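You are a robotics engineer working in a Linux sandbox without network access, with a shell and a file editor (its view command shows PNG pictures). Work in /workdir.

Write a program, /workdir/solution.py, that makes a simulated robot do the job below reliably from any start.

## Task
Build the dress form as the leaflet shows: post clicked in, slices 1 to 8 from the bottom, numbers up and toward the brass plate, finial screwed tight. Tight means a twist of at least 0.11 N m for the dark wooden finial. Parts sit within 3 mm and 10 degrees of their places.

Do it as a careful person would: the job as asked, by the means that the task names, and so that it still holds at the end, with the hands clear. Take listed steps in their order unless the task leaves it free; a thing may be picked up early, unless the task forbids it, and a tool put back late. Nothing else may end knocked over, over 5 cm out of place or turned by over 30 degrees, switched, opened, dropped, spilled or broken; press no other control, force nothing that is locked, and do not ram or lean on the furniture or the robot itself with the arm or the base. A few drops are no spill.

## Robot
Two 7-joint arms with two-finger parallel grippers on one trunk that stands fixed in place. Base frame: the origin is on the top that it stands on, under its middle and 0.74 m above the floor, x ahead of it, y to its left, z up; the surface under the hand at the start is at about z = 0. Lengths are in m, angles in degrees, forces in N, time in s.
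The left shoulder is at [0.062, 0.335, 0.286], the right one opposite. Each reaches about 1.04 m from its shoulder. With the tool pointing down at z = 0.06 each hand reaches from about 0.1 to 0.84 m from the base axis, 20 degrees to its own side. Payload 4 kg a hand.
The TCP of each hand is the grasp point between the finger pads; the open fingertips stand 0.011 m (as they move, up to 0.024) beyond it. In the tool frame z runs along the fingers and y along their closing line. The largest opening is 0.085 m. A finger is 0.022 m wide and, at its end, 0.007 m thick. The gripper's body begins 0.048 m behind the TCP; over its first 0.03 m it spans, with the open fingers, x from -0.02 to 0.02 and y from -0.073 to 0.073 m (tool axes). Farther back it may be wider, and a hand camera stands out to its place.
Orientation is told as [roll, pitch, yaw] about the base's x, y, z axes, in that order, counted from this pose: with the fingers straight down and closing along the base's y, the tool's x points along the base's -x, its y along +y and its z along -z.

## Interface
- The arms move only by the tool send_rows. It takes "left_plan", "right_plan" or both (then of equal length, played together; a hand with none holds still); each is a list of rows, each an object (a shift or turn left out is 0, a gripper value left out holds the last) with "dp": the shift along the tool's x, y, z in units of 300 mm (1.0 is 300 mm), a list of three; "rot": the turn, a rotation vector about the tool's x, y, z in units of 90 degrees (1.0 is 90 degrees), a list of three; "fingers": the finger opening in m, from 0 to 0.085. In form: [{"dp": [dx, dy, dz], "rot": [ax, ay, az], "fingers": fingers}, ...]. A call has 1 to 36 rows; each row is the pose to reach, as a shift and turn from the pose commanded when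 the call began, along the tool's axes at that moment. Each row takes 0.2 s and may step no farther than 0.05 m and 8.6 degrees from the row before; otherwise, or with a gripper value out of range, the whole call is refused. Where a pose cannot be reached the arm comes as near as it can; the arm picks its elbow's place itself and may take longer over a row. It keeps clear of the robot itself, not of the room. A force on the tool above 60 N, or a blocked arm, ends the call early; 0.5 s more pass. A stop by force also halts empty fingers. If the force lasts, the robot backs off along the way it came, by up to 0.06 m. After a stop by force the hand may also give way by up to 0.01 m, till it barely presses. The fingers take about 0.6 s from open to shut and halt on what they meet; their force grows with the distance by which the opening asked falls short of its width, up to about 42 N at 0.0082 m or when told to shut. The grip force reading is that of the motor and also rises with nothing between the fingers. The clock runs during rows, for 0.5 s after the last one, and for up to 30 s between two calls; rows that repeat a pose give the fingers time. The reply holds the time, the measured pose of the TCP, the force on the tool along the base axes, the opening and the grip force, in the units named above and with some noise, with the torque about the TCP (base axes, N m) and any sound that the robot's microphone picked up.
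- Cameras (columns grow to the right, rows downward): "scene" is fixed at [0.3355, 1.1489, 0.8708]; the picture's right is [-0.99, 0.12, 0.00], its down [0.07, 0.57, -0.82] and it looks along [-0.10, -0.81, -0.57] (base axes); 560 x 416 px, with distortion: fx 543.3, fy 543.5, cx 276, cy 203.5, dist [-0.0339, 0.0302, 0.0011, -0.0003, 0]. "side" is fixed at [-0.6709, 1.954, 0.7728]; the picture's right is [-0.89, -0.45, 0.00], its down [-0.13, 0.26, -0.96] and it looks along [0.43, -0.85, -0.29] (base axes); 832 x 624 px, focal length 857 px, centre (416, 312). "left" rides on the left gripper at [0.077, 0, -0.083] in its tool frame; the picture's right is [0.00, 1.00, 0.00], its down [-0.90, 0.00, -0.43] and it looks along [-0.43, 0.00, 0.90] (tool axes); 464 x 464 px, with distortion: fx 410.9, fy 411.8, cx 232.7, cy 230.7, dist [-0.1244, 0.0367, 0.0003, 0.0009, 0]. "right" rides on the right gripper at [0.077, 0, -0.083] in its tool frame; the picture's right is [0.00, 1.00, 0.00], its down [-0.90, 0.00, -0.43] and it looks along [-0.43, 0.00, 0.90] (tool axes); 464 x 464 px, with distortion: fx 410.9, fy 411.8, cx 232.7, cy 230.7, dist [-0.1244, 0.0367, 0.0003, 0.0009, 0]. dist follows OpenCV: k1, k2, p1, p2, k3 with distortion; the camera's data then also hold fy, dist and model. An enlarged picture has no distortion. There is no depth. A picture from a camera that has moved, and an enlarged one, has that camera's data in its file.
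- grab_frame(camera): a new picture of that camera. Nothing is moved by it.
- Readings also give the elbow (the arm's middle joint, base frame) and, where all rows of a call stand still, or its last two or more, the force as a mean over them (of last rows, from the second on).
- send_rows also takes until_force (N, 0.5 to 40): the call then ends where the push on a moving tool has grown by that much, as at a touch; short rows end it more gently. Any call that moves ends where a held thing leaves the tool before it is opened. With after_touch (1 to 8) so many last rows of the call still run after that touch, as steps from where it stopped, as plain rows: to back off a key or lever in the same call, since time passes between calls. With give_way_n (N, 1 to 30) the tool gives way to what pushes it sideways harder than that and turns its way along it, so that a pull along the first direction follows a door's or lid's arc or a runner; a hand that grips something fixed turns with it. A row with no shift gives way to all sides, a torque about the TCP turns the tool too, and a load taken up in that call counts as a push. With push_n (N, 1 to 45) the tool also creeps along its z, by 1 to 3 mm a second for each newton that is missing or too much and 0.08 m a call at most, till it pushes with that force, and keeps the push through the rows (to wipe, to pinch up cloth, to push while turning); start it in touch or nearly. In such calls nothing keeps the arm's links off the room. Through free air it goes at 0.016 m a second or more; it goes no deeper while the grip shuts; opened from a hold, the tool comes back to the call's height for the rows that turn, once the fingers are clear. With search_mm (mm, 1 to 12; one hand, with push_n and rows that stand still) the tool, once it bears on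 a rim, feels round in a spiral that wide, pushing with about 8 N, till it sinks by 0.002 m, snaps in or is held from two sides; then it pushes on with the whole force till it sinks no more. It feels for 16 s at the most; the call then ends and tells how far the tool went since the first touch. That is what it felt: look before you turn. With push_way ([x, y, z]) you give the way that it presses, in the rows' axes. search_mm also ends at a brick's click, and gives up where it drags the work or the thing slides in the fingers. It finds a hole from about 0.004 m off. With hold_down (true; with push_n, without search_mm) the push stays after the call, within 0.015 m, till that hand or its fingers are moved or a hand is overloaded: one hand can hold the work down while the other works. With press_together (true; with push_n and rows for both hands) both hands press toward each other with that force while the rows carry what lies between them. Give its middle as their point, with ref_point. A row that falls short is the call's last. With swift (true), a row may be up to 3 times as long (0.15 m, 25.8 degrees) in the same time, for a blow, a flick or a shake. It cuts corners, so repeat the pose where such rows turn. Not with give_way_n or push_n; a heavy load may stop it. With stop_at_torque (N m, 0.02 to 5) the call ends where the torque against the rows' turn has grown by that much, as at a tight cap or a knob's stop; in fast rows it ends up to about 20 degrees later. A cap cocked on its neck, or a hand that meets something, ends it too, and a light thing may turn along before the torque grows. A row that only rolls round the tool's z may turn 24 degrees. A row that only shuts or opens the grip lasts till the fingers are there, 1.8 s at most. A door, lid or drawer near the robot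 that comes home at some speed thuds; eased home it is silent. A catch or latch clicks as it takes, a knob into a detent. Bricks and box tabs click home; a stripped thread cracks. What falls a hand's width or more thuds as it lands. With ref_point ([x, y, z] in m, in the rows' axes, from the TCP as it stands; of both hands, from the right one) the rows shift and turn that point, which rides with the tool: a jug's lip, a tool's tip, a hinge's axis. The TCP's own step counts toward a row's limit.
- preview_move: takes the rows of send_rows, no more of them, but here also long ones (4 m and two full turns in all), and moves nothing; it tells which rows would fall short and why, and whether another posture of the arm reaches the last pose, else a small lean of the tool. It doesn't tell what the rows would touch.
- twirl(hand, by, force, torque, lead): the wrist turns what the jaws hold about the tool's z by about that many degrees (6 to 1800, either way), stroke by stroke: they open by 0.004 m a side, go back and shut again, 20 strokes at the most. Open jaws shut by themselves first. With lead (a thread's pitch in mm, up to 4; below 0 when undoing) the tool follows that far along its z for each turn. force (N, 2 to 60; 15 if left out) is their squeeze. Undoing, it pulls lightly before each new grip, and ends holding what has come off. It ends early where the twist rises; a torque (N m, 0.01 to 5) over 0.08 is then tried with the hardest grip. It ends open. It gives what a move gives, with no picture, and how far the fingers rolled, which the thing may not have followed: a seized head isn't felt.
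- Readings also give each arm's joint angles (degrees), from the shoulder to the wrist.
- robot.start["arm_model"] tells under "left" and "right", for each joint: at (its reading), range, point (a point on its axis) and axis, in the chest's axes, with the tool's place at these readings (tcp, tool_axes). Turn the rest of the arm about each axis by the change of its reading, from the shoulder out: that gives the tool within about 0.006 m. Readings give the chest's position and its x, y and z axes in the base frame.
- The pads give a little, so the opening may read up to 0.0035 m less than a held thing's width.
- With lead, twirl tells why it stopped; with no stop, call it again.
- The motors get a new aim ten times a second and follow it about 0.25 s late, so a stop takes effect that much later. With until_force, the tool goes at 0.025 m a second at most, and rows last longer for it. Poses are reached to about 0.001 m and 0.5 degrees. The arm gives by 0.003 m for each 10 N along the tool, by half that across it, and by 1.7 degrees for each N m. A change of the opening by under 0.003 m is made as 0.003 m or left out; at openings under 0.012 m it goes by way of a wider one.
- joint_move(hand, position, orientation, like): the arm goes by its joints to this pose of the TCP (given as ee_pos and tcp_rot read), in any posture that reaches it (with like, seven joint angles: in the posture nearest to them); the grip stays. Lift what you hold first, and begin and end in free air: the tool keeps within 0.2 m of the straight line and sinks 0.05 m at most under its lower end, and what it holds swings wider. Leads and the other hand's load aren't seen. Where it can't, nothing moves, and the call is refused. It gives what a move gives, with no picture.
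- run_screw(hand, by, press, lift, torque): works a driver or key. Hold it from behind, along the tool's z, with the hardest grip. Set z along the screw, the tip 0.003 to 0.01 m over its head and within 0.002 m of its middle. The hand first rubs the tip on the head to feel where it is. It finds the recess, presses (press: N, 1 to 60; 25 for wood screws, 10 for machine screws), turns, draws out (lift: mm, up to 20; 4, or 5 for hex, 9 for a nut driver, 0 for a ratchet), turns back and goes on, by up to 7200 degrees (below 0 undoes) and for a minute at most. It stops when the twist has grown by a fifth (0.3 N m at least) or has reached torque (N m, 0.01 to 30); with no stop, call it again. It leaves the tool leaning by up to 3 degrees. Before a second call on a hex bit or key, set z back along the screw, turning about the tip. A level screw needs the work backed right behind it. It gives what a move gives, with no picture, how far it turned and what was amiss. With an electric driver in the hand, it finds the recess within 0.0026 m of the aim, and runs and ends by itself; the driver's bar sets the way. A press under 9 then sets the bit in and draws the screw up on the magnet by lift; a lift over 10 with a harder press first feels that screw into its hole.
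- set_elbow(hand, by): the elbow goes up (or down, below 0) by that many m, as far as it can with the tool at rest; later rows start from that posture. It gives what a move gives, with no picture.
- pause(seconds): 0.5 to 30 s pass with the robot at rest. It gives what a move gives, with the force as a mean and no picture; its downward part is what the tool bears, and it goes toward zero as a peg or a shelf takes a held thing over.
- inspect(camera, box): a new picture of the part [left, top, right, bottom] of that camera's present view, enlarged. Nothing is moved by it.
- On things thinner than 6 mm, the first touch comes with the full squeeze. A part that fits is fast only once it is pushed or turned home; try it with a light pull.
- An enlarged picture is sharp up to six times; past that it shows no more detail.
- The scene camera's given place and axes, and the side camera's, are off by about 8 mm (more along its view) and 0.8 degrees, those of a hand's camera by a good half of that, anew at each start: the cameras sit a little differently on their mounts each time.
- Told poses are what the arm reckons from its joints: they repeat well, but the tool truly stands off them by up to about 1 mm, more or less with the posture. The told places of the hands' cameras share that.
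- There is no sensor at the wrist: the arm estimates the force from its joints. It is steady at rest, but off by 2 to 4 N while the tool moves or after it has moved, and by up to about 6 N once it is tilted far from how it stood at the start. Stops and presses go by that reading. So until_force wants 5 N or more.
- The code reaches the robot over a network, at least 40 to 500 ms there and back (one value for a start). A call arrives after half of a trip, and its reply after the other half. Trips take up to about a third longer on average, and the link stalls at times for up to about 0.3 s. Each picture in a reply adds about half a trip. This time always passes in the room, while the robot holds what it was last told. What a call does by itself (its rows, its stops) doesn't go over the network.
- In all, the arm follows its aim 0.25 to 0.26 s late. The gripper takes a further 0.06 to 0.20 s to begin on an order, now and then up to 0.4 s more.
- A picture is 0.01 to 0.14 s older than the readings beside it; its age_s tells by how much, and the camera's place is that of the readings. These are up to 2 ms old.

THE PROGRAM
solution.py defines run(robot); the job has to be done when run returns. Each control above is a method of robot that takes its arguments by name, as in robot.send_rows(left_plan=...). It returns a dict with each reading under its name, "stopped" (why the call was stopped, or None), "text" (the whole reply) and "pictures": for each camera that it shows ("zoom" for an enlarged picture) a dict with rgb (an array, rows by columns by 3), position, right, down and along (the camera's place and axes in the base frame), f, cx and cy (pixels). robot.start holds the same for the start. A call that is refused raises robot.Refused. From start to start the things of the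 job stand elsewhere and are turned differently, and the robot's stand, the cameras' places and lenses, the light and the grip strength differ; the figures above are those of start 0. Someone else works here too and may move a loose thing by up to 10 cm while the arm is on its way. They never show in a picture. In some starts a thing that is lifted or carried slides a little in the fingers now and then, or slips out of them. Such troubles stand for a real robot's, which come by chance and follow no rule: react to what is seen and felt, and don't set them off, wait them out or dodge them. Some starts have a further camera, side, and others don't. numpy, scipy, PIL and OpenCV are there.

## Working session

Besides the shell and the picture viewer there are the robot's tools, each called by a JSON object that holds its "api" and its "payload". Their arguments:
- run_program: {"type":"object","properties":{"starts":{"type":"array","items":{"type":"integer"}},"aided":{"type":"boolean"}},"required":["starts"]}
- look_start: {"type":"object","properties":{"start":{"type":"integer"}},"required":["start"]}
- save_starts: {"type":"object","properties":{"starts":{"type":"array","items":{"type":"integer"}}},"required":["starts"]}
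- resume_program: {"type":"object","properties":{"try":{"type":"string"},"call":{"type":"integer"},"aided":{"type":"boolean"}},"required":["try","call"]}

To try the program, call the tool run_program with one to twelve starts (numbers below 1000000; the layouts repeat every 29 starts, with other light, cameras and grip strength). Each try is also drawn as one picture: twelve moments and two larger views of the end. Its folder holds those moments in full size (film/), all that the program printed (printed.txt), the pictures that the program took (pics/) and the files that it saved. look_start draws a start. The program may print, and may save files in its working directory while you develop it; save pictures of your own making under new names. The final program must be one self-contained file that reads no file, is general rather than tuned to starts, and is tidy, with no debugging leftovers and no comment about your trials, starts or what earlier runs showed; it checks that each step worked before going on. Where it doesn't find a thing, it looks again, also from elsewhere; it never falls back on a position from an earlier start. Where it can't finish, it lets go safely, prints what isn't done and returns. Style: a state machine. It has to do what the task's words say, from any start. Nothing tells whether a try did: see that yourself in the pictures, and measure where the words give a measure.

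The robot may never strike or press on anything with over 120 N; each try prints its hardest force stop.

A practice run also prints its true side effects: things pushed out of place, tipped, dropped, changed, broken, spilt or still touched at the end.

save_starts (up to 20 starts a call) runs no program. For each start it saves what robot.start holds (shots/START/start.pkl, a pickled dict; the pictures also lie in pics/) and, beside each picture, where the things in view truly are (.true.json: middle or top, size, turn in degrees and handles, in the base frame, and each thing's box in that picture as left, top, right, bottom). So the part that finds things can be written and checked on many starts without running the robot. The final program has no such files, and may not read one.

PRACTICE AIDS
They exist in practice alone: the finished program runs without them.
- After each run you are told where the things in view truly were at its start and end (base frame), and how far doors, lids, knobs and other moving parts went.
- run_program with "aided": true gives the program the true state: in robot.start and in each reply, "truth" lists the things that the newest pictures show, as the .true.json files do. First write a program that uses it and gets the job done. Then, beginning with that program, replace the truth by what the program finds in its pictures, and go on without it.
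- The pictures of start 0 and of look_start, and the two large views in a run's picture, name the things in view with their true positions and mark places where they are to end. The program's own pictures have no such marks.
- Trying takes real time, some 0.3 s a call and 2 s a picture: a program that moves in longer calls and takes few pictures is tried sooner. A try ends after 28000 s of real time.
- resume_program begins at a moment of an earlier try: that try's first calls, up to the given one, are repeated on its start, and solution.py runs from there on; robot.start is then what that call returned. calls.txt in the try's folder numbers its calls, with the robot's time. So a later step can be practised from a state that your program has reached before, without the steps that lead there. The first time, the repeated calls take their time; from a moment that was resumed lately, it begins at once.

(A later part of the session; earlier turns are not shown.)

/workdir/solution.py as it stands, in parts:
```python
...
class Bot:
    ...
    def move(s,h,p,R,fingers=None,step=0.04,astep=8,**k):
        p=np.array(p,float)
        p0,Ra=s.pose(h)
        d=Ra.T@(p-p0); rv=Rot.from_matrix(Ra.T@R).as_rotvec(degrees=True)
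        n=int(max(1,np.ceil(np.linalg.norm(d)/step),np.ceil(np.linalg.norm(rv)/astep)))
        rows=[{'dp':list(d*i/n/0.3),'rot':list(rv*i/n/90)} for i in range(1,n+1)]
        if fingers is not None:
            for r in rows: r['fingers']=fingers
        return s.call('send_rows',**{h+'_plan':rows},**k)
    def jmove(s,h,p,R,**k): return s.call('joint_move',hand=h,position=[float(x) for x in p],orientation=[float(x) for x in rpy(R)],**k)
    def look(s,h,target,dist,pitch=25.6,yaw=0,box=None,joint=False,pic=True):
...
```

View /workdir/my/sheet.png

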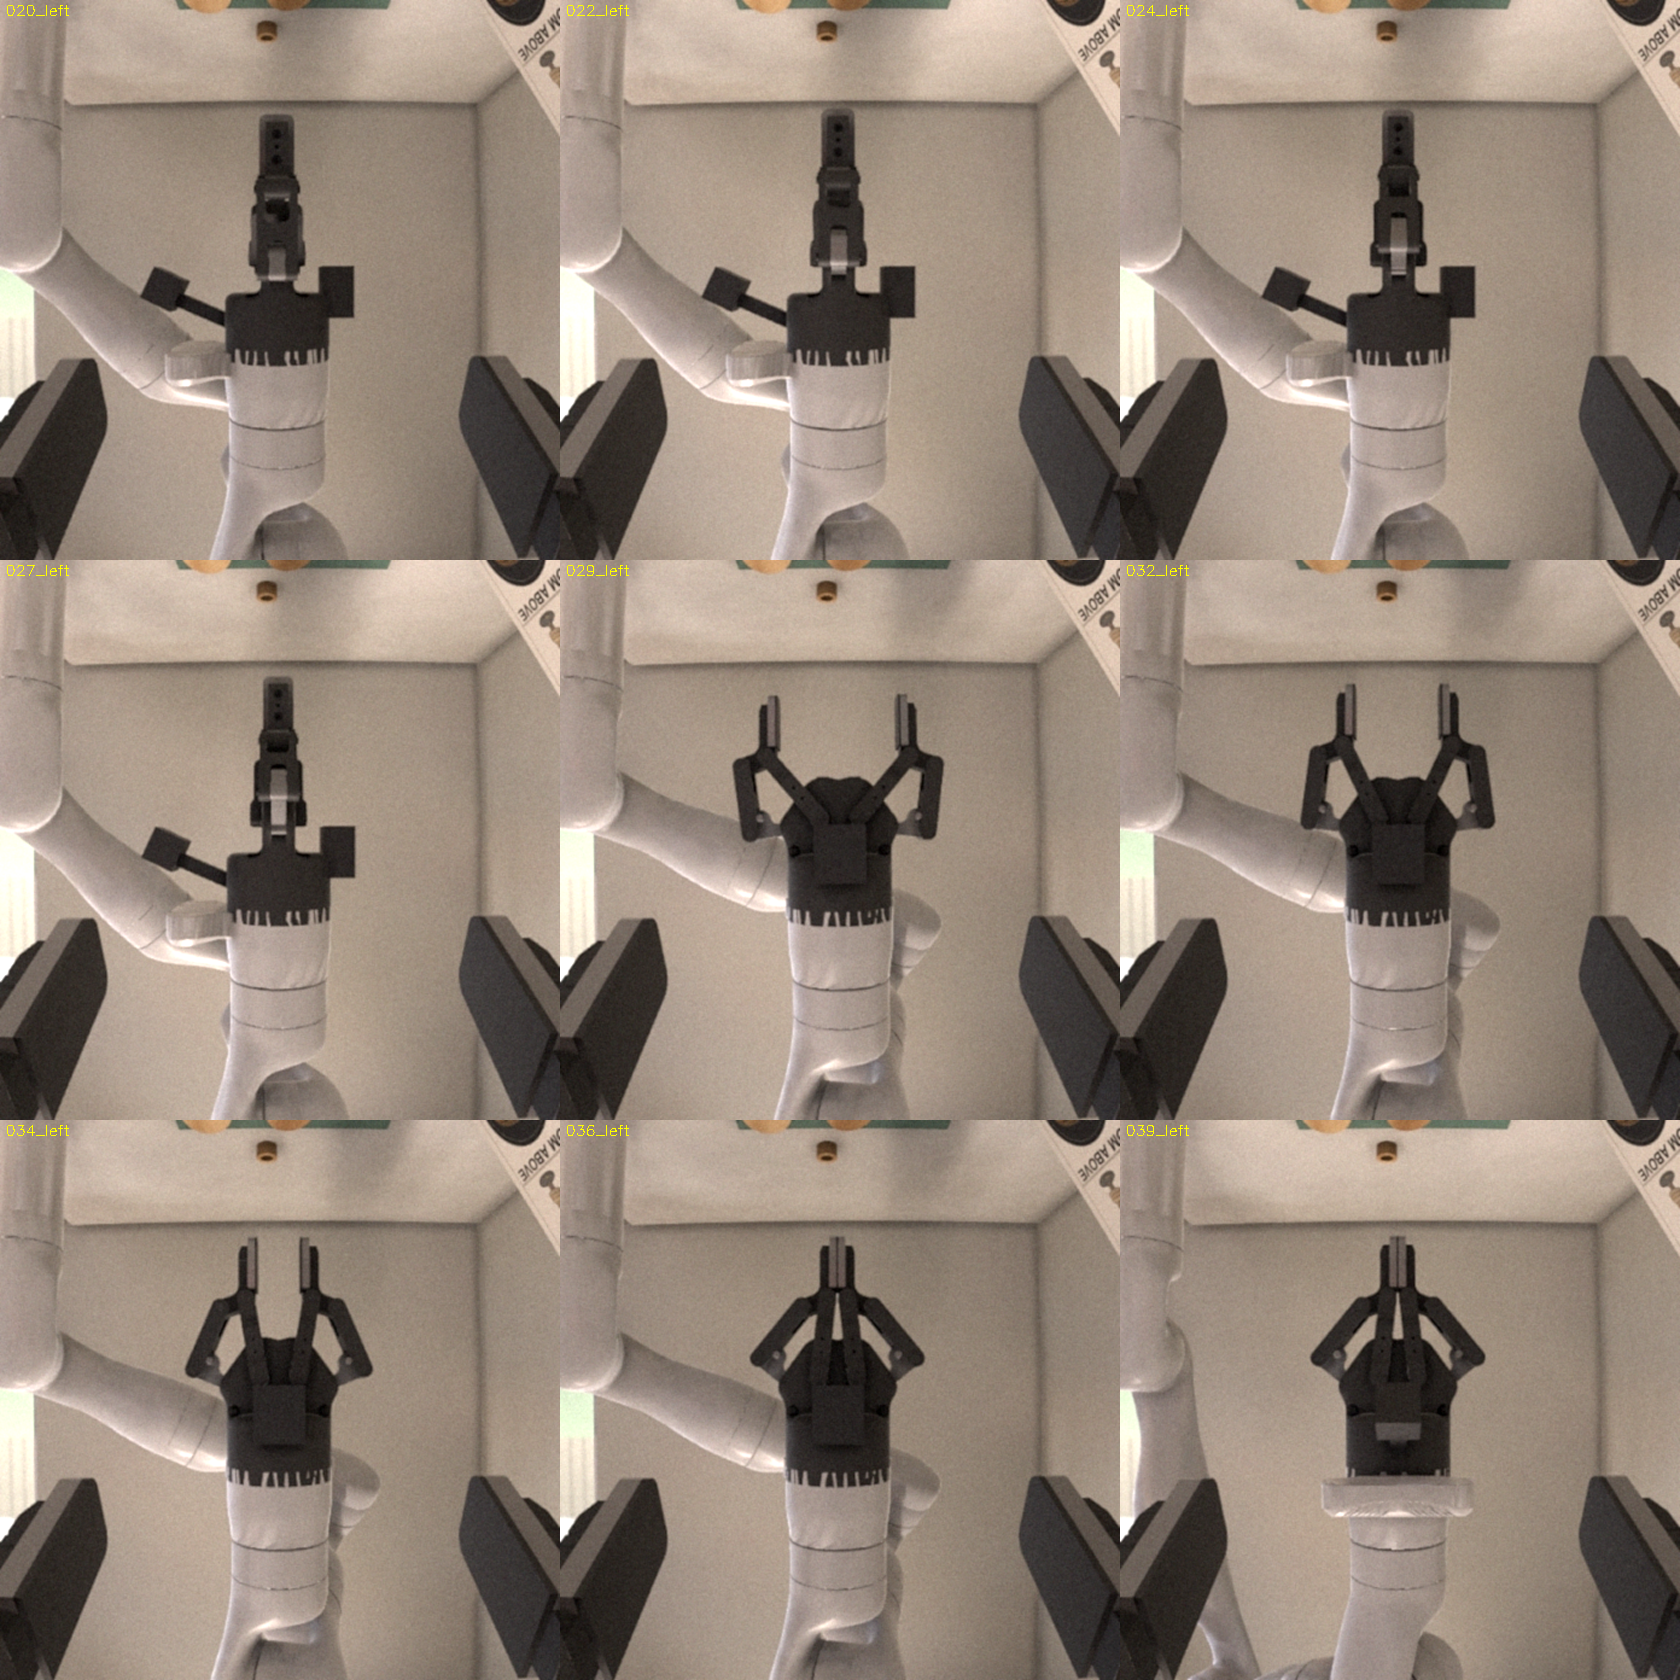

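```bash
mkdir -p /workdir/src && cd /workdir && cat > src/a_geometry.py <<'E'
import itertools
from dataclasses import dataclass, field

import cv2
import numpy as np
from scipy import ndimage
from scipy.spatial.transform import Rotation

# --------------------------------------------------------------------------------------------------------------
# Geometry. Lengths are in metres, angles in degrees, poses are 4 x 4 matrices in the base frame.
# --------------------------------------------------------------------------------------------------------------

MM = 0.001
X, Y, Z = np.eye(3)
TOOL_DOWN = np.diag([-1.0, 1.0, -1.0])


class Trouble(Exception):
    """A step did not work out."""


def unit(v):
    return v / np.maximum(np.linalg.norm(v, axis=-1, keepdims=True), 1e-12)


def turn(axis, degrees):
    """Rotation matrices about an axis, for one angle or an array of them."""
    angle = np.radians(degrees)[..., None, None]
    cross = np.cross(np.eye(3), axis)
    return np.eye(3) + np.sin(angle) * cross + (1 - np.cos(angle)) * (cross @ cross)


def pose(axes=np.eye(3), place=(0, 0, 0)):
    result = np.eye(4)
    result[:3, :3], result[:3, 3] = axes, place
    return result


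def shifted(frame, by):
    return pose(place=by) @ frame


def inverse(frame):
    return pose(frame[:3, :3].T, -frame[:3, :3].T @ frame[:3, 3])


def apply(frame, points):
    return np.asarray(points, float) @ frame[:3, :3].T + frame[:3, 3]


def rotation_vector(axes):
    return Rotation.from_matrix(axes).as_rotvec(degrees=True)


def from_rotation_vector(vector):
    return Rotation.from_rotvec(vector, degrees=True).as_matrix()


def angle_between(a, b):
    return float(np.degrees(np.arccos(np.clip(unit(a) @ unit(b), -1, 1))))


def heading(vector):
    return float(np.degrees(np.arctan2(vector[1], vector[0])))


def direction(degrees):
    return turn(Z, degrees) @ X


def axes_along(z, x_hint=X):
    """Axes with the given z, and x as near to the hint as it can be."""
    z = unit(np.asarray(z, float))
    if abs(z @ unit(x_hint)) > 0.999:
        x_hint = np.roll(x_hint, 1)
    y = unit(np.cross(z, x_hint))
    return np.column_stack([np.cross(y, z), y, z])


def hand_axes(azimuth, lean):
    """Tool axes with the wrist leaning toward the azimuth; a positive lean brings the camera over the fingers."""
    return turn(Z, azimuth) @ turn(Y, lean) @ TOOL_DOWN


def between(start, end, share):
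    """The pose at that share of the straight way between two poses."""
    swing = rotation_vector(start[:3, :3].T @ end[:3, :3])
    place = start[:3, 3] + share * (end[:3, 3] - start[:3, 3])
    return pose(start[:3, :3] @ from_rotation_vector(share * swing), place)


@dataclass
class Solid:
    """A box about the origin of its frame; rounding its upright edges makes it a cylinder or an oval."""
    frame: np.ndarray
    half: tuple
    rounding: float = 0.0


def distances(points, solids):
    """The distance of each point from the nearest of the solids, negative inside."""
    flat = points.reshape(-1, 3)
    nearest = np.full(len(flat), 1.0)
    for solid in solids:
        out = np.abs((flat - solid.frame[:3, 3]) @ solid.frame[:3, :3]) - solid.half
        a, b, up = out[:, 0] + solid.rounding, out[:, 1] + solid.rounding, out[:, 2]
        side = np.hypot(np.maximum(a, 0), np.maximum(b, 0)) + np.minimum(np.maximum(a, b), 0) - solid.rounding
        gap = np.hypot(np.maximum(side, 0), np.maximum(up, 0)) + np.minimum(np.maximum(side, up), 0)
        nearest = np.minimum(nearest, gap)
    return nearest.reshape(points.shape[:-1])


def rod(start, end, radius):
    start, end = np.asarray(start, float), np.asarray(end, float)
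    length = np.linalg.norm(end - start)
    return Solid(pose(axes_along(end - start), (start + end) / 2), (radius, radius, length / 2), radius)


def barrier(point, normal):
    """Everything behind a plane."""
    normal = np.asarray(normal, float)
    return Solid(pose(axes_along(normal), np.asarray(point) - 2 * normal), (4, 4, 2))

E
cat > src/b_kinematics.py <<'E'

# --------------------------------------------------------------------------------------------------------------
# The robot's shape and kinematics
# --------------------------------------------------------------------------------------------------------------

WIDEST = 0.085
CAMERA_PLACE = np.array([0.077, 0.0, -0.083])
CAMERA_LEAN = 25.6
MAST = [rod((0.05, 0, 0), (-0.11, 0, 0.85), 0.03), Solid(pose(place=(0.04, 0, 0.03)), (0.09, 0.06, 0.045))]
SWIVELS = np.arange(-80.0, 81.0, 16.0)
JOINT_MARGIN = 7.0
LINK_MARGIN = 0.015


def tip_reach(opening):
    """How far the fingertips stand beyond the TCP."""
    return 0.024 - 0.057 + np.sqrt(0.057 ** 2 - (0.005 + 0.369 * opening) ** 2)


def hand_balls(opening):
    """Balls (x, y, z, radius; tool frame) that fill the gripper, its cameras and the wrist."""
    tip, half = tip_reach(opening), opening / 2
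    balls = []
    for side in (-1, 1):
        for x in (-0.008, 0.0, 0.008):
            balls += [(x, side * (half + 0.0035), tip - back, 0.0038) for back in (0.0035, 0.010)]
        for x in (-0.005, 0.005):
            balls += [(x, side * (half + 0.007), tip - back, 0.007) for back in (0.016, 0.027, 0.038)]
        balls += [(0, side * (half + 0.016), tip - 0.052, 0.014), (0, side * (half / 2 + 0.032), -0.058, 0.017),
                  (0, side * (half / 6 + 0.049), -0.083, 0.018), (0, side * 0.018, -0.072, 0.021),
                  (0.060, side * 0.029, -0.157, 0.023)]
        balls += [(x, side * 0.008, z, 0.011) for x in (-0.045,) for z in (-0.095, -0.114)]
        balls += [(0.088, side * 0.006, -0.095, 0.010), (0.091, side * 0.006, -0.108, 0.010)]
    balls += [(0, 0, -0.066, 0.019), (0, 0, -0.095, 0.024), (0.076, 0, -0.103, 0.015), (0.060, 0, -0.157, 0.023)]
    balls += [(0, 0, z, 0.040) for z in (-0.135, -0.165, -0.195, -0.225)]
    return np.array(balls)


def ball_gaps(frames, balls, solids):
    """The least gap between the solids and the balls, for each of the frames that carry the balls."""
    centres = np.einsum('nij,kj->nki', frames[:, :3, :3], balls[:, :3]) + frames[:, None, :3, 3]
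    return (distances(centres, solids) - balls[:, 3]).min(axis=1)


def euler_zyz(axes, flip):
    first = np.arctan2(flip * axes[..., 1, 2], flip * axes[..., 0, 2])
    second = flip * np.arccos(np.clip(axes[..., 2, 2], -1, 1))
    third = np.arctan2(flip * axes[..., 2, 1], -flip * axes[..., 2, 0])
    return np.degrees(np.stack([first, second, third], axis=-1))


class Kinematics:
    """Forward and inverse kinematics of one arm, for whole arrays of postures at once."""

    def __init__(self, model, chest):
        self.limits = np.array(model['range'], float)
        self.axes = unit(np.array(model['axis']) @ chest[:3, :3].T)
        self.points = apply(chest, model['point'])
        self.tool = chest @ pose(np.array(model['tool_axes']).T, model['tcp'])
        tool, points, axes = self.forward(-np.array(model['at'])[None])
        self.tool, self.points, self.axes = tool[0], points[0], axes[0]
        self.signs = np.sign([axis[1 if i % 2 else 2] for i, axis in enumerate(self.axes)])
        self.shoulder = np.append(self.points[0, :2], self.points[1, 2])
        self.upper, self.fore = self.points[3, 2] - self.points[1, 2], self.points[5, 2] - self.points[3, 2]
        self.hand = self.tool[2, 3] - self.points[5, 2]
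        self.column = rod(self.shoulder * (1, 1, 0), self.shoulder + 0.04 * Z, 0.05)

    def forward(self, joints):
        """Tool poses, and the points and axes of the joints."""
        axes, place = np.tile(np.eye(3), (len(joints), 1, 1)), np.zeros((len(joints), 3))
        joint_points, joint_axes = [], []
        for axis, point, angle in zip(self.axes, self.points, joints.T):
            joint_points.append(axes @ point + place)
            joint_axes.append(axes @ axis)
            axes = axes @ turn(axis, angle)
            place = joint_points[-1] - axes @ point
        tool = np.tile(np.eye(4), (len(joints), 1, 1))
        tool[:, :3, :3], tool[:, :3, 3] = axes @ self.tool[:3, :3], axes @ self.tool[:3, 3] + place
        return tool, np.stack(joint_points, axis=1), np.stack(joint_axes, axis=1)

    def postures(self, frames):
        """Joint angles [frame, way, joint] for each way to hold elbow, shoulder and wrist; NaN where there are none."""
        ways = np.array(list(itertools.product(SWIVELS, (1, -1), (1, -1))))
        goals = np.repeat(frames, len(ways), axis=0)
        swivel, shoulder_flip, wrist_flip = np.tile(ways, (len(frames), 1)).T
        wrist = goals[:, :3, 3] - self.hand * goals[:, :3, 2]
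        for _ in range(3):
            joints = self._solve(wrist, goals[:, :3, :3], np.radians(swivel), shoulder_flip, wrist_flip)
            miss = goals[:, :3, 3] - self.forward(joints)[0][:, :3, 3]
            wrist = wrist + miss
        joints[(np.linalg.norm(miss, axis=1) > 0.006) | (self.slack(joints) < JOINT_MARGIN)] = np.nan
        return joints.reshape(len(frames), len(ways), 7)

    def _solve(self, wrist, tool_axes, swivel, shoulder_flip, wrist_flip):
        line = unit(wrist - self.shoulder)
        span = np.clip(np.linalg.norm(wrist - self.shoulder, axis=1), 0.15, self.upper + self.fore - 0.004)[:, None]
        sideways = unit(np.cross(Z, line))
        outward = np.cos(swivel)[:, None] * np.cross(line, sideways) + np.sin(swivel)[:, None] * sideways
        along = (span ** 2 + self.upper ** 2 - self.fore ** 2) / (2 * span)
        elbow = along * line + np.sqrt(self.upper ** 2 - along ** 2) * outward
        upper, fore = unit(elbow), unit(span * line - elbow)
        hinge = self.signs[3] * unit(np.cross(upper, fore))
        bend = self.signs[3] * np.degrees(np.arccos(np.clip((upper * fore).sum(axis=1), -1, 1)))
        upper_axes = np.stack([np.cross(hinge, upper), hinge, upper], axis=2)
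        wrist_axes = (upper_axes @ turn(Y, bend)).transpose(0, 2, 1) @ tool_axes @ self.tool[:3, :3].T
        return self.signs * np.column_stack([euler_zyz(upper_axes, shoulder_flip), bend,
                                             euler_zyz(wrist_axes, wrist_flip)])

    def slack(self, joints):
        return np.minimum(joints - self.limits[:, 0], self.limits[:, 1] - joints).min(axis=-1)

    def gaps(self, joints, solids):
        """Tool poses, and the least gap between the arm's links and the solids or the robot itself."""
        tool, points, _ = self.forward(joints)
        shoulder, elbow, wrist = points[:, 1, None], points[:, 3, None], points[:, 5, None]
        share = np.linspace(0, 1, 8)[:, None]
        upper, fore = shoulder + share[3:] * (elbow - shoulder), elbow + share * (wrist - elbow)
        hand = wrist + share * (tool[:, None, :3, 3] - wrist)
        links = distances(np.concatenate([upper, fore, hand[:, :3]], axis=1), solids + MAST) - 0.052
        column = distances(np.concatenate([fore[:, 5:], hand], axis=1), [self.column]) - 0.06
        folded = np.linalg.norm(upper[:, :, None] - hand[:, None, 2:], axis=3) - 0.12
        return tool, np.minimum.reduce([links.min(axis=1), column.min(axis=1), folded.min(axis=(1, 2))])

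    def solids(self, joints):
        """The arm as an obstacle for the other one."""
        tool, points, _ = (value[0] for value in self.forward(joints[None]))
        shoulder, elbow, wrist = points[1], points[3], points[5]
        hand = Solid(tool @ pose(place=(0.022, 0, -0.078)), (0.082, 0.076, 0.102), 0.04)
        return [self.column, hand] + [rod(a - 0.04 * unit(b - a), b + 0.04 * unit(b - a), 0.055) for a, b in
                                      ((shoulder, elbow), (elbow, wrist), (wrist, apply(tool, (0, 0, -0.18))))]

E
cat > t_kin.py <<'E'
import pickle,time
exec(open('src/a_geometry.py').read()+open('src/b_kinematics.py').read())
def load(f):
    out=[]
    with open(f,'rb') as h:
        while True:
            try: out.append(pickle.load(h))
            except EOFError: return out
L=load('runs/006_start0/log.pkl'); st=L[0][2]
chest=pose(np.array(st['chest axes']).T,st['chest position'])
K={h:Kinematics(st['arm_model'][h],chest) for h in('left','right')}
np.set_printoptions(precision=4,suppress=True,linewidth=150)
for h in K: print(K[h].signs,K[h].shoulder,K[h].upper,K[h].fore,K[h].hand); print(K[h].points,K[h].tool)
print([tip_reach(w) for w in (0,.03,.06,.085)])
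for n,k,r in L[::3]:
    if 'left_ee_pos' not in r: continue
    for h in K:
        q=np.array(r[h+'_joint angles']); T=pose(Rotation.from_euler('xyz',r[h+'_tcp_rot'],degrees=True).as_matrix()@TOOL_DOWN,r[h+'_ee_pos'])
        F=K[h].forward(q[None])[0][0]
        t=time.time(); P=K[h].postures(T[None])[0]; t=time.time()-t
        d=np.abs(P-q).max(1)
        print(h,(F[:3,3]-T[:3,3])*1000,np.linalg.norm(rotation_vector(F[:3,:3].T@T[:3,:3])).round(2),np.isfinite(d).sum(),np.nanmin(d) if np.isfinite(d).any() else None,round(t,4),K[h].gaps(q[None],[])[1])
E
python3 t_kin.py
```

```text
[-1.  1.  1.  1.  1.  1.  1.] [0.0599 0.3299 0.2858] 0.4207839530870588 0.31436182926024436 0.3095013343586168
[[0.0599 0.3299 0.1575]
 [0.0599 0.3353 0.2858]
 [0.0599 0.3417 0.4963]
 [0.0599 0.3352 0.7066]
 [0.0599 0.3289 0.915 ]
 [0.0598 0.3287 1.0209]
 [0.0599 0.3285 1.1884]] [[-1.     -0.      0.0001  0.0599]
 [ 0.     -1.      0.      0.3285]
 [ 0.0001  0.      1.      1.3304]
 [ 0.      0.      0.      1.    ]]
[ 1.  1. -1.  1. -1.  1. -1.] [ 0.0599 -0.3301  0.2858] 0.4207567986325292 0.31436851461116344 0.3094999344731535
[[ 0.0599 -0.3301  0.1575]
 [ 0.0599 -0.3354  0.2858]
 [ 0.0599 -0.3418  0.4962]
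 [ 0.0598 -0.3355  0.7066]
 [ 0.0598 -0.3292  0.915 ]
 [ 0.0598 -0.329   1.0209]
 [ 0.0597 -0.3288  1.1884]] [[-1.      0.0002 -0.0001  0.0597]
 [-0.0002 -1.     -0.     -0.3287]
 [-0.0001 -0.      1.      1.3304]
 [ 0.      0.      0.      1.    ]]
[np.float64(0.023780278266313563), np.float64(0.021687796627766966), np.float64(0.017124050115687975), np.float64(0.010892901191422742)]
left [-0.184   0.1714  0.3208] 0.17 22 13.596665974484246 0.0019 [0.2056]
right [ 0.18   -0.0677 -0.0708] 0.08 27 15.624190383022313 0.0017 [0.2227]
left [ 0.1755 -0.3616 -0.1959] 0.12 32 25.882135865311795 0.0018 [0.1884]
right [ 0.0294  0.1218 -0.2694] 0.07 40 2.2159639498596952 0.0017 [0.1358]
left [-0.0246 -0.2616 -0.1959] 0.08 32 25.536895245742855 0.0017 [0.1884]
right [-0.6241 -0.0768 -0.0097] 0.06 36 1.8622369721476346 0.0017 [0.1216]
left [-0.0506 -0.2349  0.0104] 0.12 32 25.89573388902234 0.0016 [0.1884]
right [0.1941 0.119  0.1403] 0.05 26 2.8396760523135995 0.0016 [0.2148]
left [-0.3268 -0.0413 -0.2968] 0.11 32 25.54537574494948 0.0017 [0.1884]
right [-0.5119  0.248  -0.0181] 0.12 0 None 0.0017 [0.0974]
left [-0.6667 -0.0937  0.0657] 0.11 24 10.300000000000011 0.0016 [0.1537]
right [-0.4874 -0.1241 -0.1766] 0.06 39 0.9405041882095944 0.0016 [0.1723]
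left [-0.6667 -0.0937  0.0657] 0.11 24 10.300000000000011 0.0017 [0.1537]
right [ 0.2119 -0.2405  0.2436] 0.11 37 171.71661816574647 0.0016 [0.1393]
left [-0.6667 -0.0937  0.0657] 0.11 24 10.300000000000011 0.0016 [0.1537]
right [-0.1048 -0.2372  0.0572] 0.06 37 18.731018808929463 0.0016 [0.1916]
```

```bash
cd /workdir && sed -i 's/^from scipy import ndimage$/from scipy import ndimage\nfrom scipy.sparse.csgraph import dijkstra/' src/a_geometry.py && cat > src/c_arm.py <<'E'

# --------------------------------------------------------------------------------------------------------------
# Moving an arm and taking its pictures
# --------------------------------------------------------------------------------------------------------------

ROUTE_MARGIN = 0.03


class Link:
    """The robot's controls, and the newest readings."""

    def __init__(self, robot):
        self.robot, self.readings = robot, robot.start

    def call(self, control, **arguments):
        try:
            reply = getattr(self.robot, control)(**arguments)
        except self.robot.Refused as refusal:
            raise Trouble(f'{control} was refused: {refusal}') from None
        if 'left_ee_pos' in reply:
            self.readings = reply
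        return reply


class Arm:
    def __init__(self, link, name):
        start = link.readings
        self.link, self.name = link, name
        self.kinematics = Kinematics(start['arm_model'][name],
                                     pose(np.array(start['chest axes']).T, start['chest position']))
        self.camera = Camera(link, name, self.tool)
        self.aim = self.tool
        self.load = np.zeros((0, 4))
        self.parked = False

    def reading(self, what):
        return np.array(self.link.readings[f'{self.name}_{what}'])

    @property
    def tool(self):
        swing = Rotation.from_euler('xyz', self.reading('tcp_rot'), degrees=True).as_matrix()
        return pose(swing @ TOOL_DOWN, self.reading('ee_pos'))

    @property
    def joints(self):
        return self.reading('joint angles')

    @property
    def opening(self):
        return float(self.reading('width'))

    @property
    def balls(self):
        return np.vstack([hand_balls(self.opening), self.load])

    def glide(self, *goals, step=0.03, opening=None, rest=0, **options):
        """Go through the poses along straight lines. Returns the reply."""
        frames, last = [], self.aim
        for goal in goals:
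            swing = np.linalg.norm(rotation_vector(last[:3, :3].T @ goal[:3, :3]))
            count = int(np.ceil(max(np.linalg.norm(goal[:3, 3] - last[:3, 3]) / step, swing / 8, 1)))
            frames += [between(last, goal, (i + 1) / count) for i in range(count)]
            last = goal
        frames += [last] * rest
        self.parked = False
        for first in range(0, len(frames), 36):
            chunk, rows = frames[first:first + 36], []
            for frame in chunk:
                change = inverse(self.aim) @ frame
                rows.append({'dp': (change[:3, 3] / 0.3).tolist(), 'rot': (rotation_vector(change[:3, :3]) / 90).tolist()})
                if opening is not None:
                    rows[-1]['fingers'] = float(np.clip(opening, 0, WIDEST))
            reply = self.link.call('send_rows', **{f'{self.name}_plan': rows}, **options)
            fell_short = 'out of reach' in reply['text']
            self.aim = self.tool if reply['stopped'] or fell_short or 'push_n' in options else chunk[-1]
            if fell_short:
                raise Trouble(f'the {self.name} hand fell short of its goal')
            if reply['stopped']:
                break
        return reply

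    def grip(self, opening):
        return self.glide(self.aim, opening=opening)

    def gaps(self, joints, solids, balls):
        tool, links = self.kinematics.gaps(joints, solids)
        return np.minimum(links, ball_gaps(tool, balls, solids + MAST + [self.kinematics.column]))

    def rate_postures(self, paths, solids):
        """For each straight-line path [path, frame]: the cost of each posture that can follow it, and its joints."""
        joints = self.kinematics.postures(paths.reshape(-1, 4, 4)).reshape(*paths.shape[:2], -1, 7)
        jumps = np.abs(np.diff(joints, axis=1)).max(axis=(1, 3), initial=0)
        usable = np.isfinite(joints).all(axis=(1, 3)) & (jumps < 70)
        cost = np.full(usable.shape, np.inf)
        chosen = joints.transpose(0, 2, 1, 3)[usable]
        if len(chosen):
            gap = self.kinematics.gaps(chosen.reshape(-1, 7), solids)[1].reshape(chosen.shape[:2]).min(axis=1)
            slack = self.kinematics.slack(chosen).min(axis=1)
            straight = np.abs(chosen[..., [3, 5]]).min(axis=(1, 2))
            swivel = np.repeat(SWIVELS, 4)[np.nonzero(usable)[1]]
            rating = (0.5 * np.abs(swivel) + 4 * np.maximum(22 - slack, 0) + 1500 * np.maximum(0.06 - gap, 0)
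                      + 3 * np.maximum(30 - straight, 0) + 60 * (chosen[:, 0, 1] < -20))
            cost[usable] = np.where(gap > LINK_MARGIN, rating, np.inf)
        return cost, joints[:, 0]

    def effort(self, joints, start=None):
        change = np.abs(np.nan_to_num(joints) - (self.joints if start is None else start))
        return 0.35 * change.max(axis=-1) + 0.05 * change.sum(axis=-1)

    def travel(self, paths, solids):
        """Go round the solids to the beginning of whichever of the paths suits the arm best. Returns its index."""
        paths = np.array(paths)
        cost, joints = self.rate_postures(paths, solids)
        cost += self.effort(joints)
        cost[ball_gaps(paths[:, 0], self.balls, solids) < 0.004] = np.inf
        for flat in np.argsort(cost, axis=None)[:6]:
            index, way = np.unravel_index(flat, cost.shape)
            route = self.route(joints[index, way], solids) if np.isfinite(cost[index, way]) else None
            if route is not None:
                self.follow(route, paths[index, 0])
                return int(index)
        raise Trouble(f'no clear way for the {self.name} arm')

    def route(self, goal, solids):
        """The shortest chain of postures to the goal whose legs are clear, from a random roadmap."""
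        start, balls, limits = self.joints, self.balls, self.kinematics.limits
        needed = min(ROUTE_MARGIN, self.gaps(np.array([start, goal]), solids, balls).min() - 0.004)

        def clear(a, b):
            steps = np.linspace(a, b, int(np.abs(b - a).max() / 2) + 2)
            return all(self.gaps(part, solids, balls).min() >= needed for part in (steps[::6], steps))

        if clear(start, goal):
            return [start, goal]
        random = np.random.default_rng(len(solids))
        nodes = start + random.uniform(-0.1, 1.1, (500, 1)) * (goal - start)
        nodes += random.normal(size=nodes.shape) * random.uniform(6, 35, (500, 1))
        nodes = np.clip(nodes, limits[:, 0] + JOINT_MARGIN, limits[:, 1] - JOINT_MARGIN)
        nodes = np.vstack([start, goal, nodes[self.gaps(nodes, solids, balls) > ROUTE_MARGIN + 0.02][:120]])
        length = 8 + np.linalg.norm(nodes[:, None] - nodes, axis=2) ** 1.15
        known = set()
        for _ in range(250):
            cost, before = dijkstra(length, indices=0, return_predecessors=True)
            if not np.isfinite(cost[1]):
                break
            chain = [1]
            while chain[0] != 0:
                chain.insert(0, before[chain[0]])
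            for leg in zip(chain, chain[1:]):
                if leg not in known and not clear(*nodes[list(leg)]):
                    length[leg] = length[leg[::-1]] = np.inf
                    break
                known.add(leg)
            else:
                return list(nodes[chain])
        return None

    def follow(self, route, goal):
        """Go along the route by the joints, in hops that stay close to straight lines."""
        hops, legs = [], list(zip(route, route[1:]))
        while legs:
            a, b = legs.pop(0)
            track = self.kinematics.forward(np.linspace(a, b, 9))[0][:, :3, 3]
            bulge = np.linalg.norm(track - np.linspace(track[0], track[-1], 9), axis=1).max()
            if bulge > 0.1 or track[:, 2].min() < track[[0, -1], 2].min() - 0.025:
                legs[:0] = [(a, (a + b) / 2), ((a + b) / 2, b)]
            else:
                hops.append(b)
        self.parked = False
        for frame, joints in zip([*self.kinematics.forward(np.array(hops))[0][:-1], goal], hops):
            angles = Rotation.from_matrix(frame[:3, :3] @ TOOL_DOWN).as_euler('xyz', degrees=True)
            reply = self.link.call('joint_move', hand=self.name, position=frame[:3, 3].tolist(),
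                                   orientation=angles.tolist(), like=joints.tolist())
            self.aim = self.tool if reply['stopped'] else frame
            if reply['stopped']:
                raise Trouble(f'the {self.name} arm was stopped: {reply["stopped"]}')

E
cat > src/d_camera.py <<'E'

class Camera:
    """A hand's camera. Its correction is the calibrated pose on the mount, in the frame that the robot tells."""

    def __init__(self, link, name, tool):
        self.link, self.name = link, name
        self.lens = link.readings['pictures'][name]
        self.told_mount = inverse(tool) @ told_frame(self.lens)
        self.correction = np.eye(4)

    @property
    def mount(self):
        return self.told_mount @ self.correction

    def viewpoint(self, point, distance, axes):
        """The tool pose with these axes from which the camera has the point in the middle of its picture."""
        return pose(axes, point - axes @ apply(self.mount, (0, 0, distance)))

    def shoot(self, tool=None, point=None, radius=None):
        """A picture without distortion: of the whole view, or enlarged about a point."""
        size = self.lens['rgb'].shape[0]
        box = np.array([0, 0, size, size])
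        if point is not None:
            local = apply(inverse(tool @ self.mount), point)
            slope = local[:2] / max(local[2], 0.01)
            middle = self.lens['f'] * slope * (1 + self.lens['dist'][0] * min(slope @ slope, 0.6))
            half = np.clip(self.lens['f'] * radius / max(local[2], 0.01), 36, size / 2)
            middle = np.clip(middle + (self.lens['cx'], self.lens['cy']), half, size - half)
            box = np.concatenate([middle - half, middle + half])
        reply = self.link.call('inspect', camera=self.name, box=[int(round(edge)) for edge in box])
        return Picture(reply['pictures']['zoom'], self)


def told_frame(data):
    axes = np.column_stack([data['right'], data['down'], data['along']])
    return pose(Rotation.from_matrix(axes).as_matrix(), data['position'])


class Picture:
    def __init__(self, data, camera):
        self.camera, self.told = camera, told_frame(data)
        self.rgb = np.asarray(data['rgb'])
        self.focal, self.centre = data['f'], np.array([data['cx'], data['cy']])

E
cat > src/dev.py <<'E'

import pickle, time, os
np.set_printoptions(precision=4, suppress=True, linewidth=200)
class Spy:
    def __init__(s, robot):
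        s.r = robot; s.start = robot.start; s.Refused = robot.Refused; s.n = 0
        s.f = open('log.pkl', 'wb'); pickle.dump(('start', {}, robot.start), s.f)
    def note(s, *a):
        pickle.dump(('note', {}, a), s.f); s.f.flush()
    def __getattr__(s, name):
        def call(**k):
            try: r = getattr(s.r, name)(**k)
            except s.Refused as e:
                print('   REFUSED', name, e); raise
            s.n += 1
            pickle.dump((name, k, r), s.f); s.f.flush()
            if 'left_ee_pos' in r:
                h = k.get('hand') or ('left' if 'left_plan' in k else 'right')
                extra = [l for l in r['text'].split('\n') if not l.startswith(('t:', 'left_', 'right_', 'chest')) and 'joints allow' not in l]
                o = {a: b for a, b in k.items() if a not in ('hand', 'left_plan', 'right_plan', 'position', 'orientation', 'like')}
                if 'like' in k: o = 'dq %.0f' % np.abs(np.array(k['like']) - r[h + '_joint angles']).max()
                print('  ', s.n, name[:5], h[0], r['t'], r[h + '_ee_pos'], r[h + '_tcp_rot'], 'F', r[h + '_force'], 'T', r[h + '_torque'], 'w', r[h + '_width'], r[h + '_grasp_force'], 'q', [int(x) for x in r[h + '_joint angles']], o or '', extra or '')
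            else: print('  ', s.n, name, k)
            return r
        return call
E
cat > exp1.py <<'E'
def run(robot):
    robot=Spy(robot); link=Link(robot)
    arms={h:Arm(link,h) for h in('left','right')}
    room=[barrier((0,0,0.06),Z),barrier((0.72,0,0),-X),barrier((0,-0.62,0),Y),Solid(pose(place=(0.66,0,0.1)),(0.06,1,0.1))]
    def other(a): return arms['left' if a.name=='right' else 'right']
    def solids(a): return room+other(a).kinematics.solids(other(a).joints)
    def park(a):
        s=1 if a.name=='left' else -1
        a.travel([[pose(hand_axes(az,0),(0.27,s*0.42,0.5))] for az in range(0,360,45)],solids(a))
    park(arms['right'])
    for h,ys in (('left',(0.42,0.13)),('right',(-0.16,-0.45))):
        a=arms[h]; a.grip(0.002)
        for y in ys:
            a.travel([[a.camera.viewpoint(np.array([0.38,y,0]),0.52,hand_axes(180,CAMERA_LEAN))]],solids(a))
            a.camera.shoot()
        if h=='left': park(a)
E
cat > mk.sh <<'E'
#!/bin/bash
cd /workdir; cat src/[a-z]_*.py src/dev.py $1 > solution.py; python3 -m py_compile solution.py && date
E
chmod +x mk.sh; ./mk.sh exp1.py
```

```text
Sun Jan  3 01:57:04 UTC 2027
```

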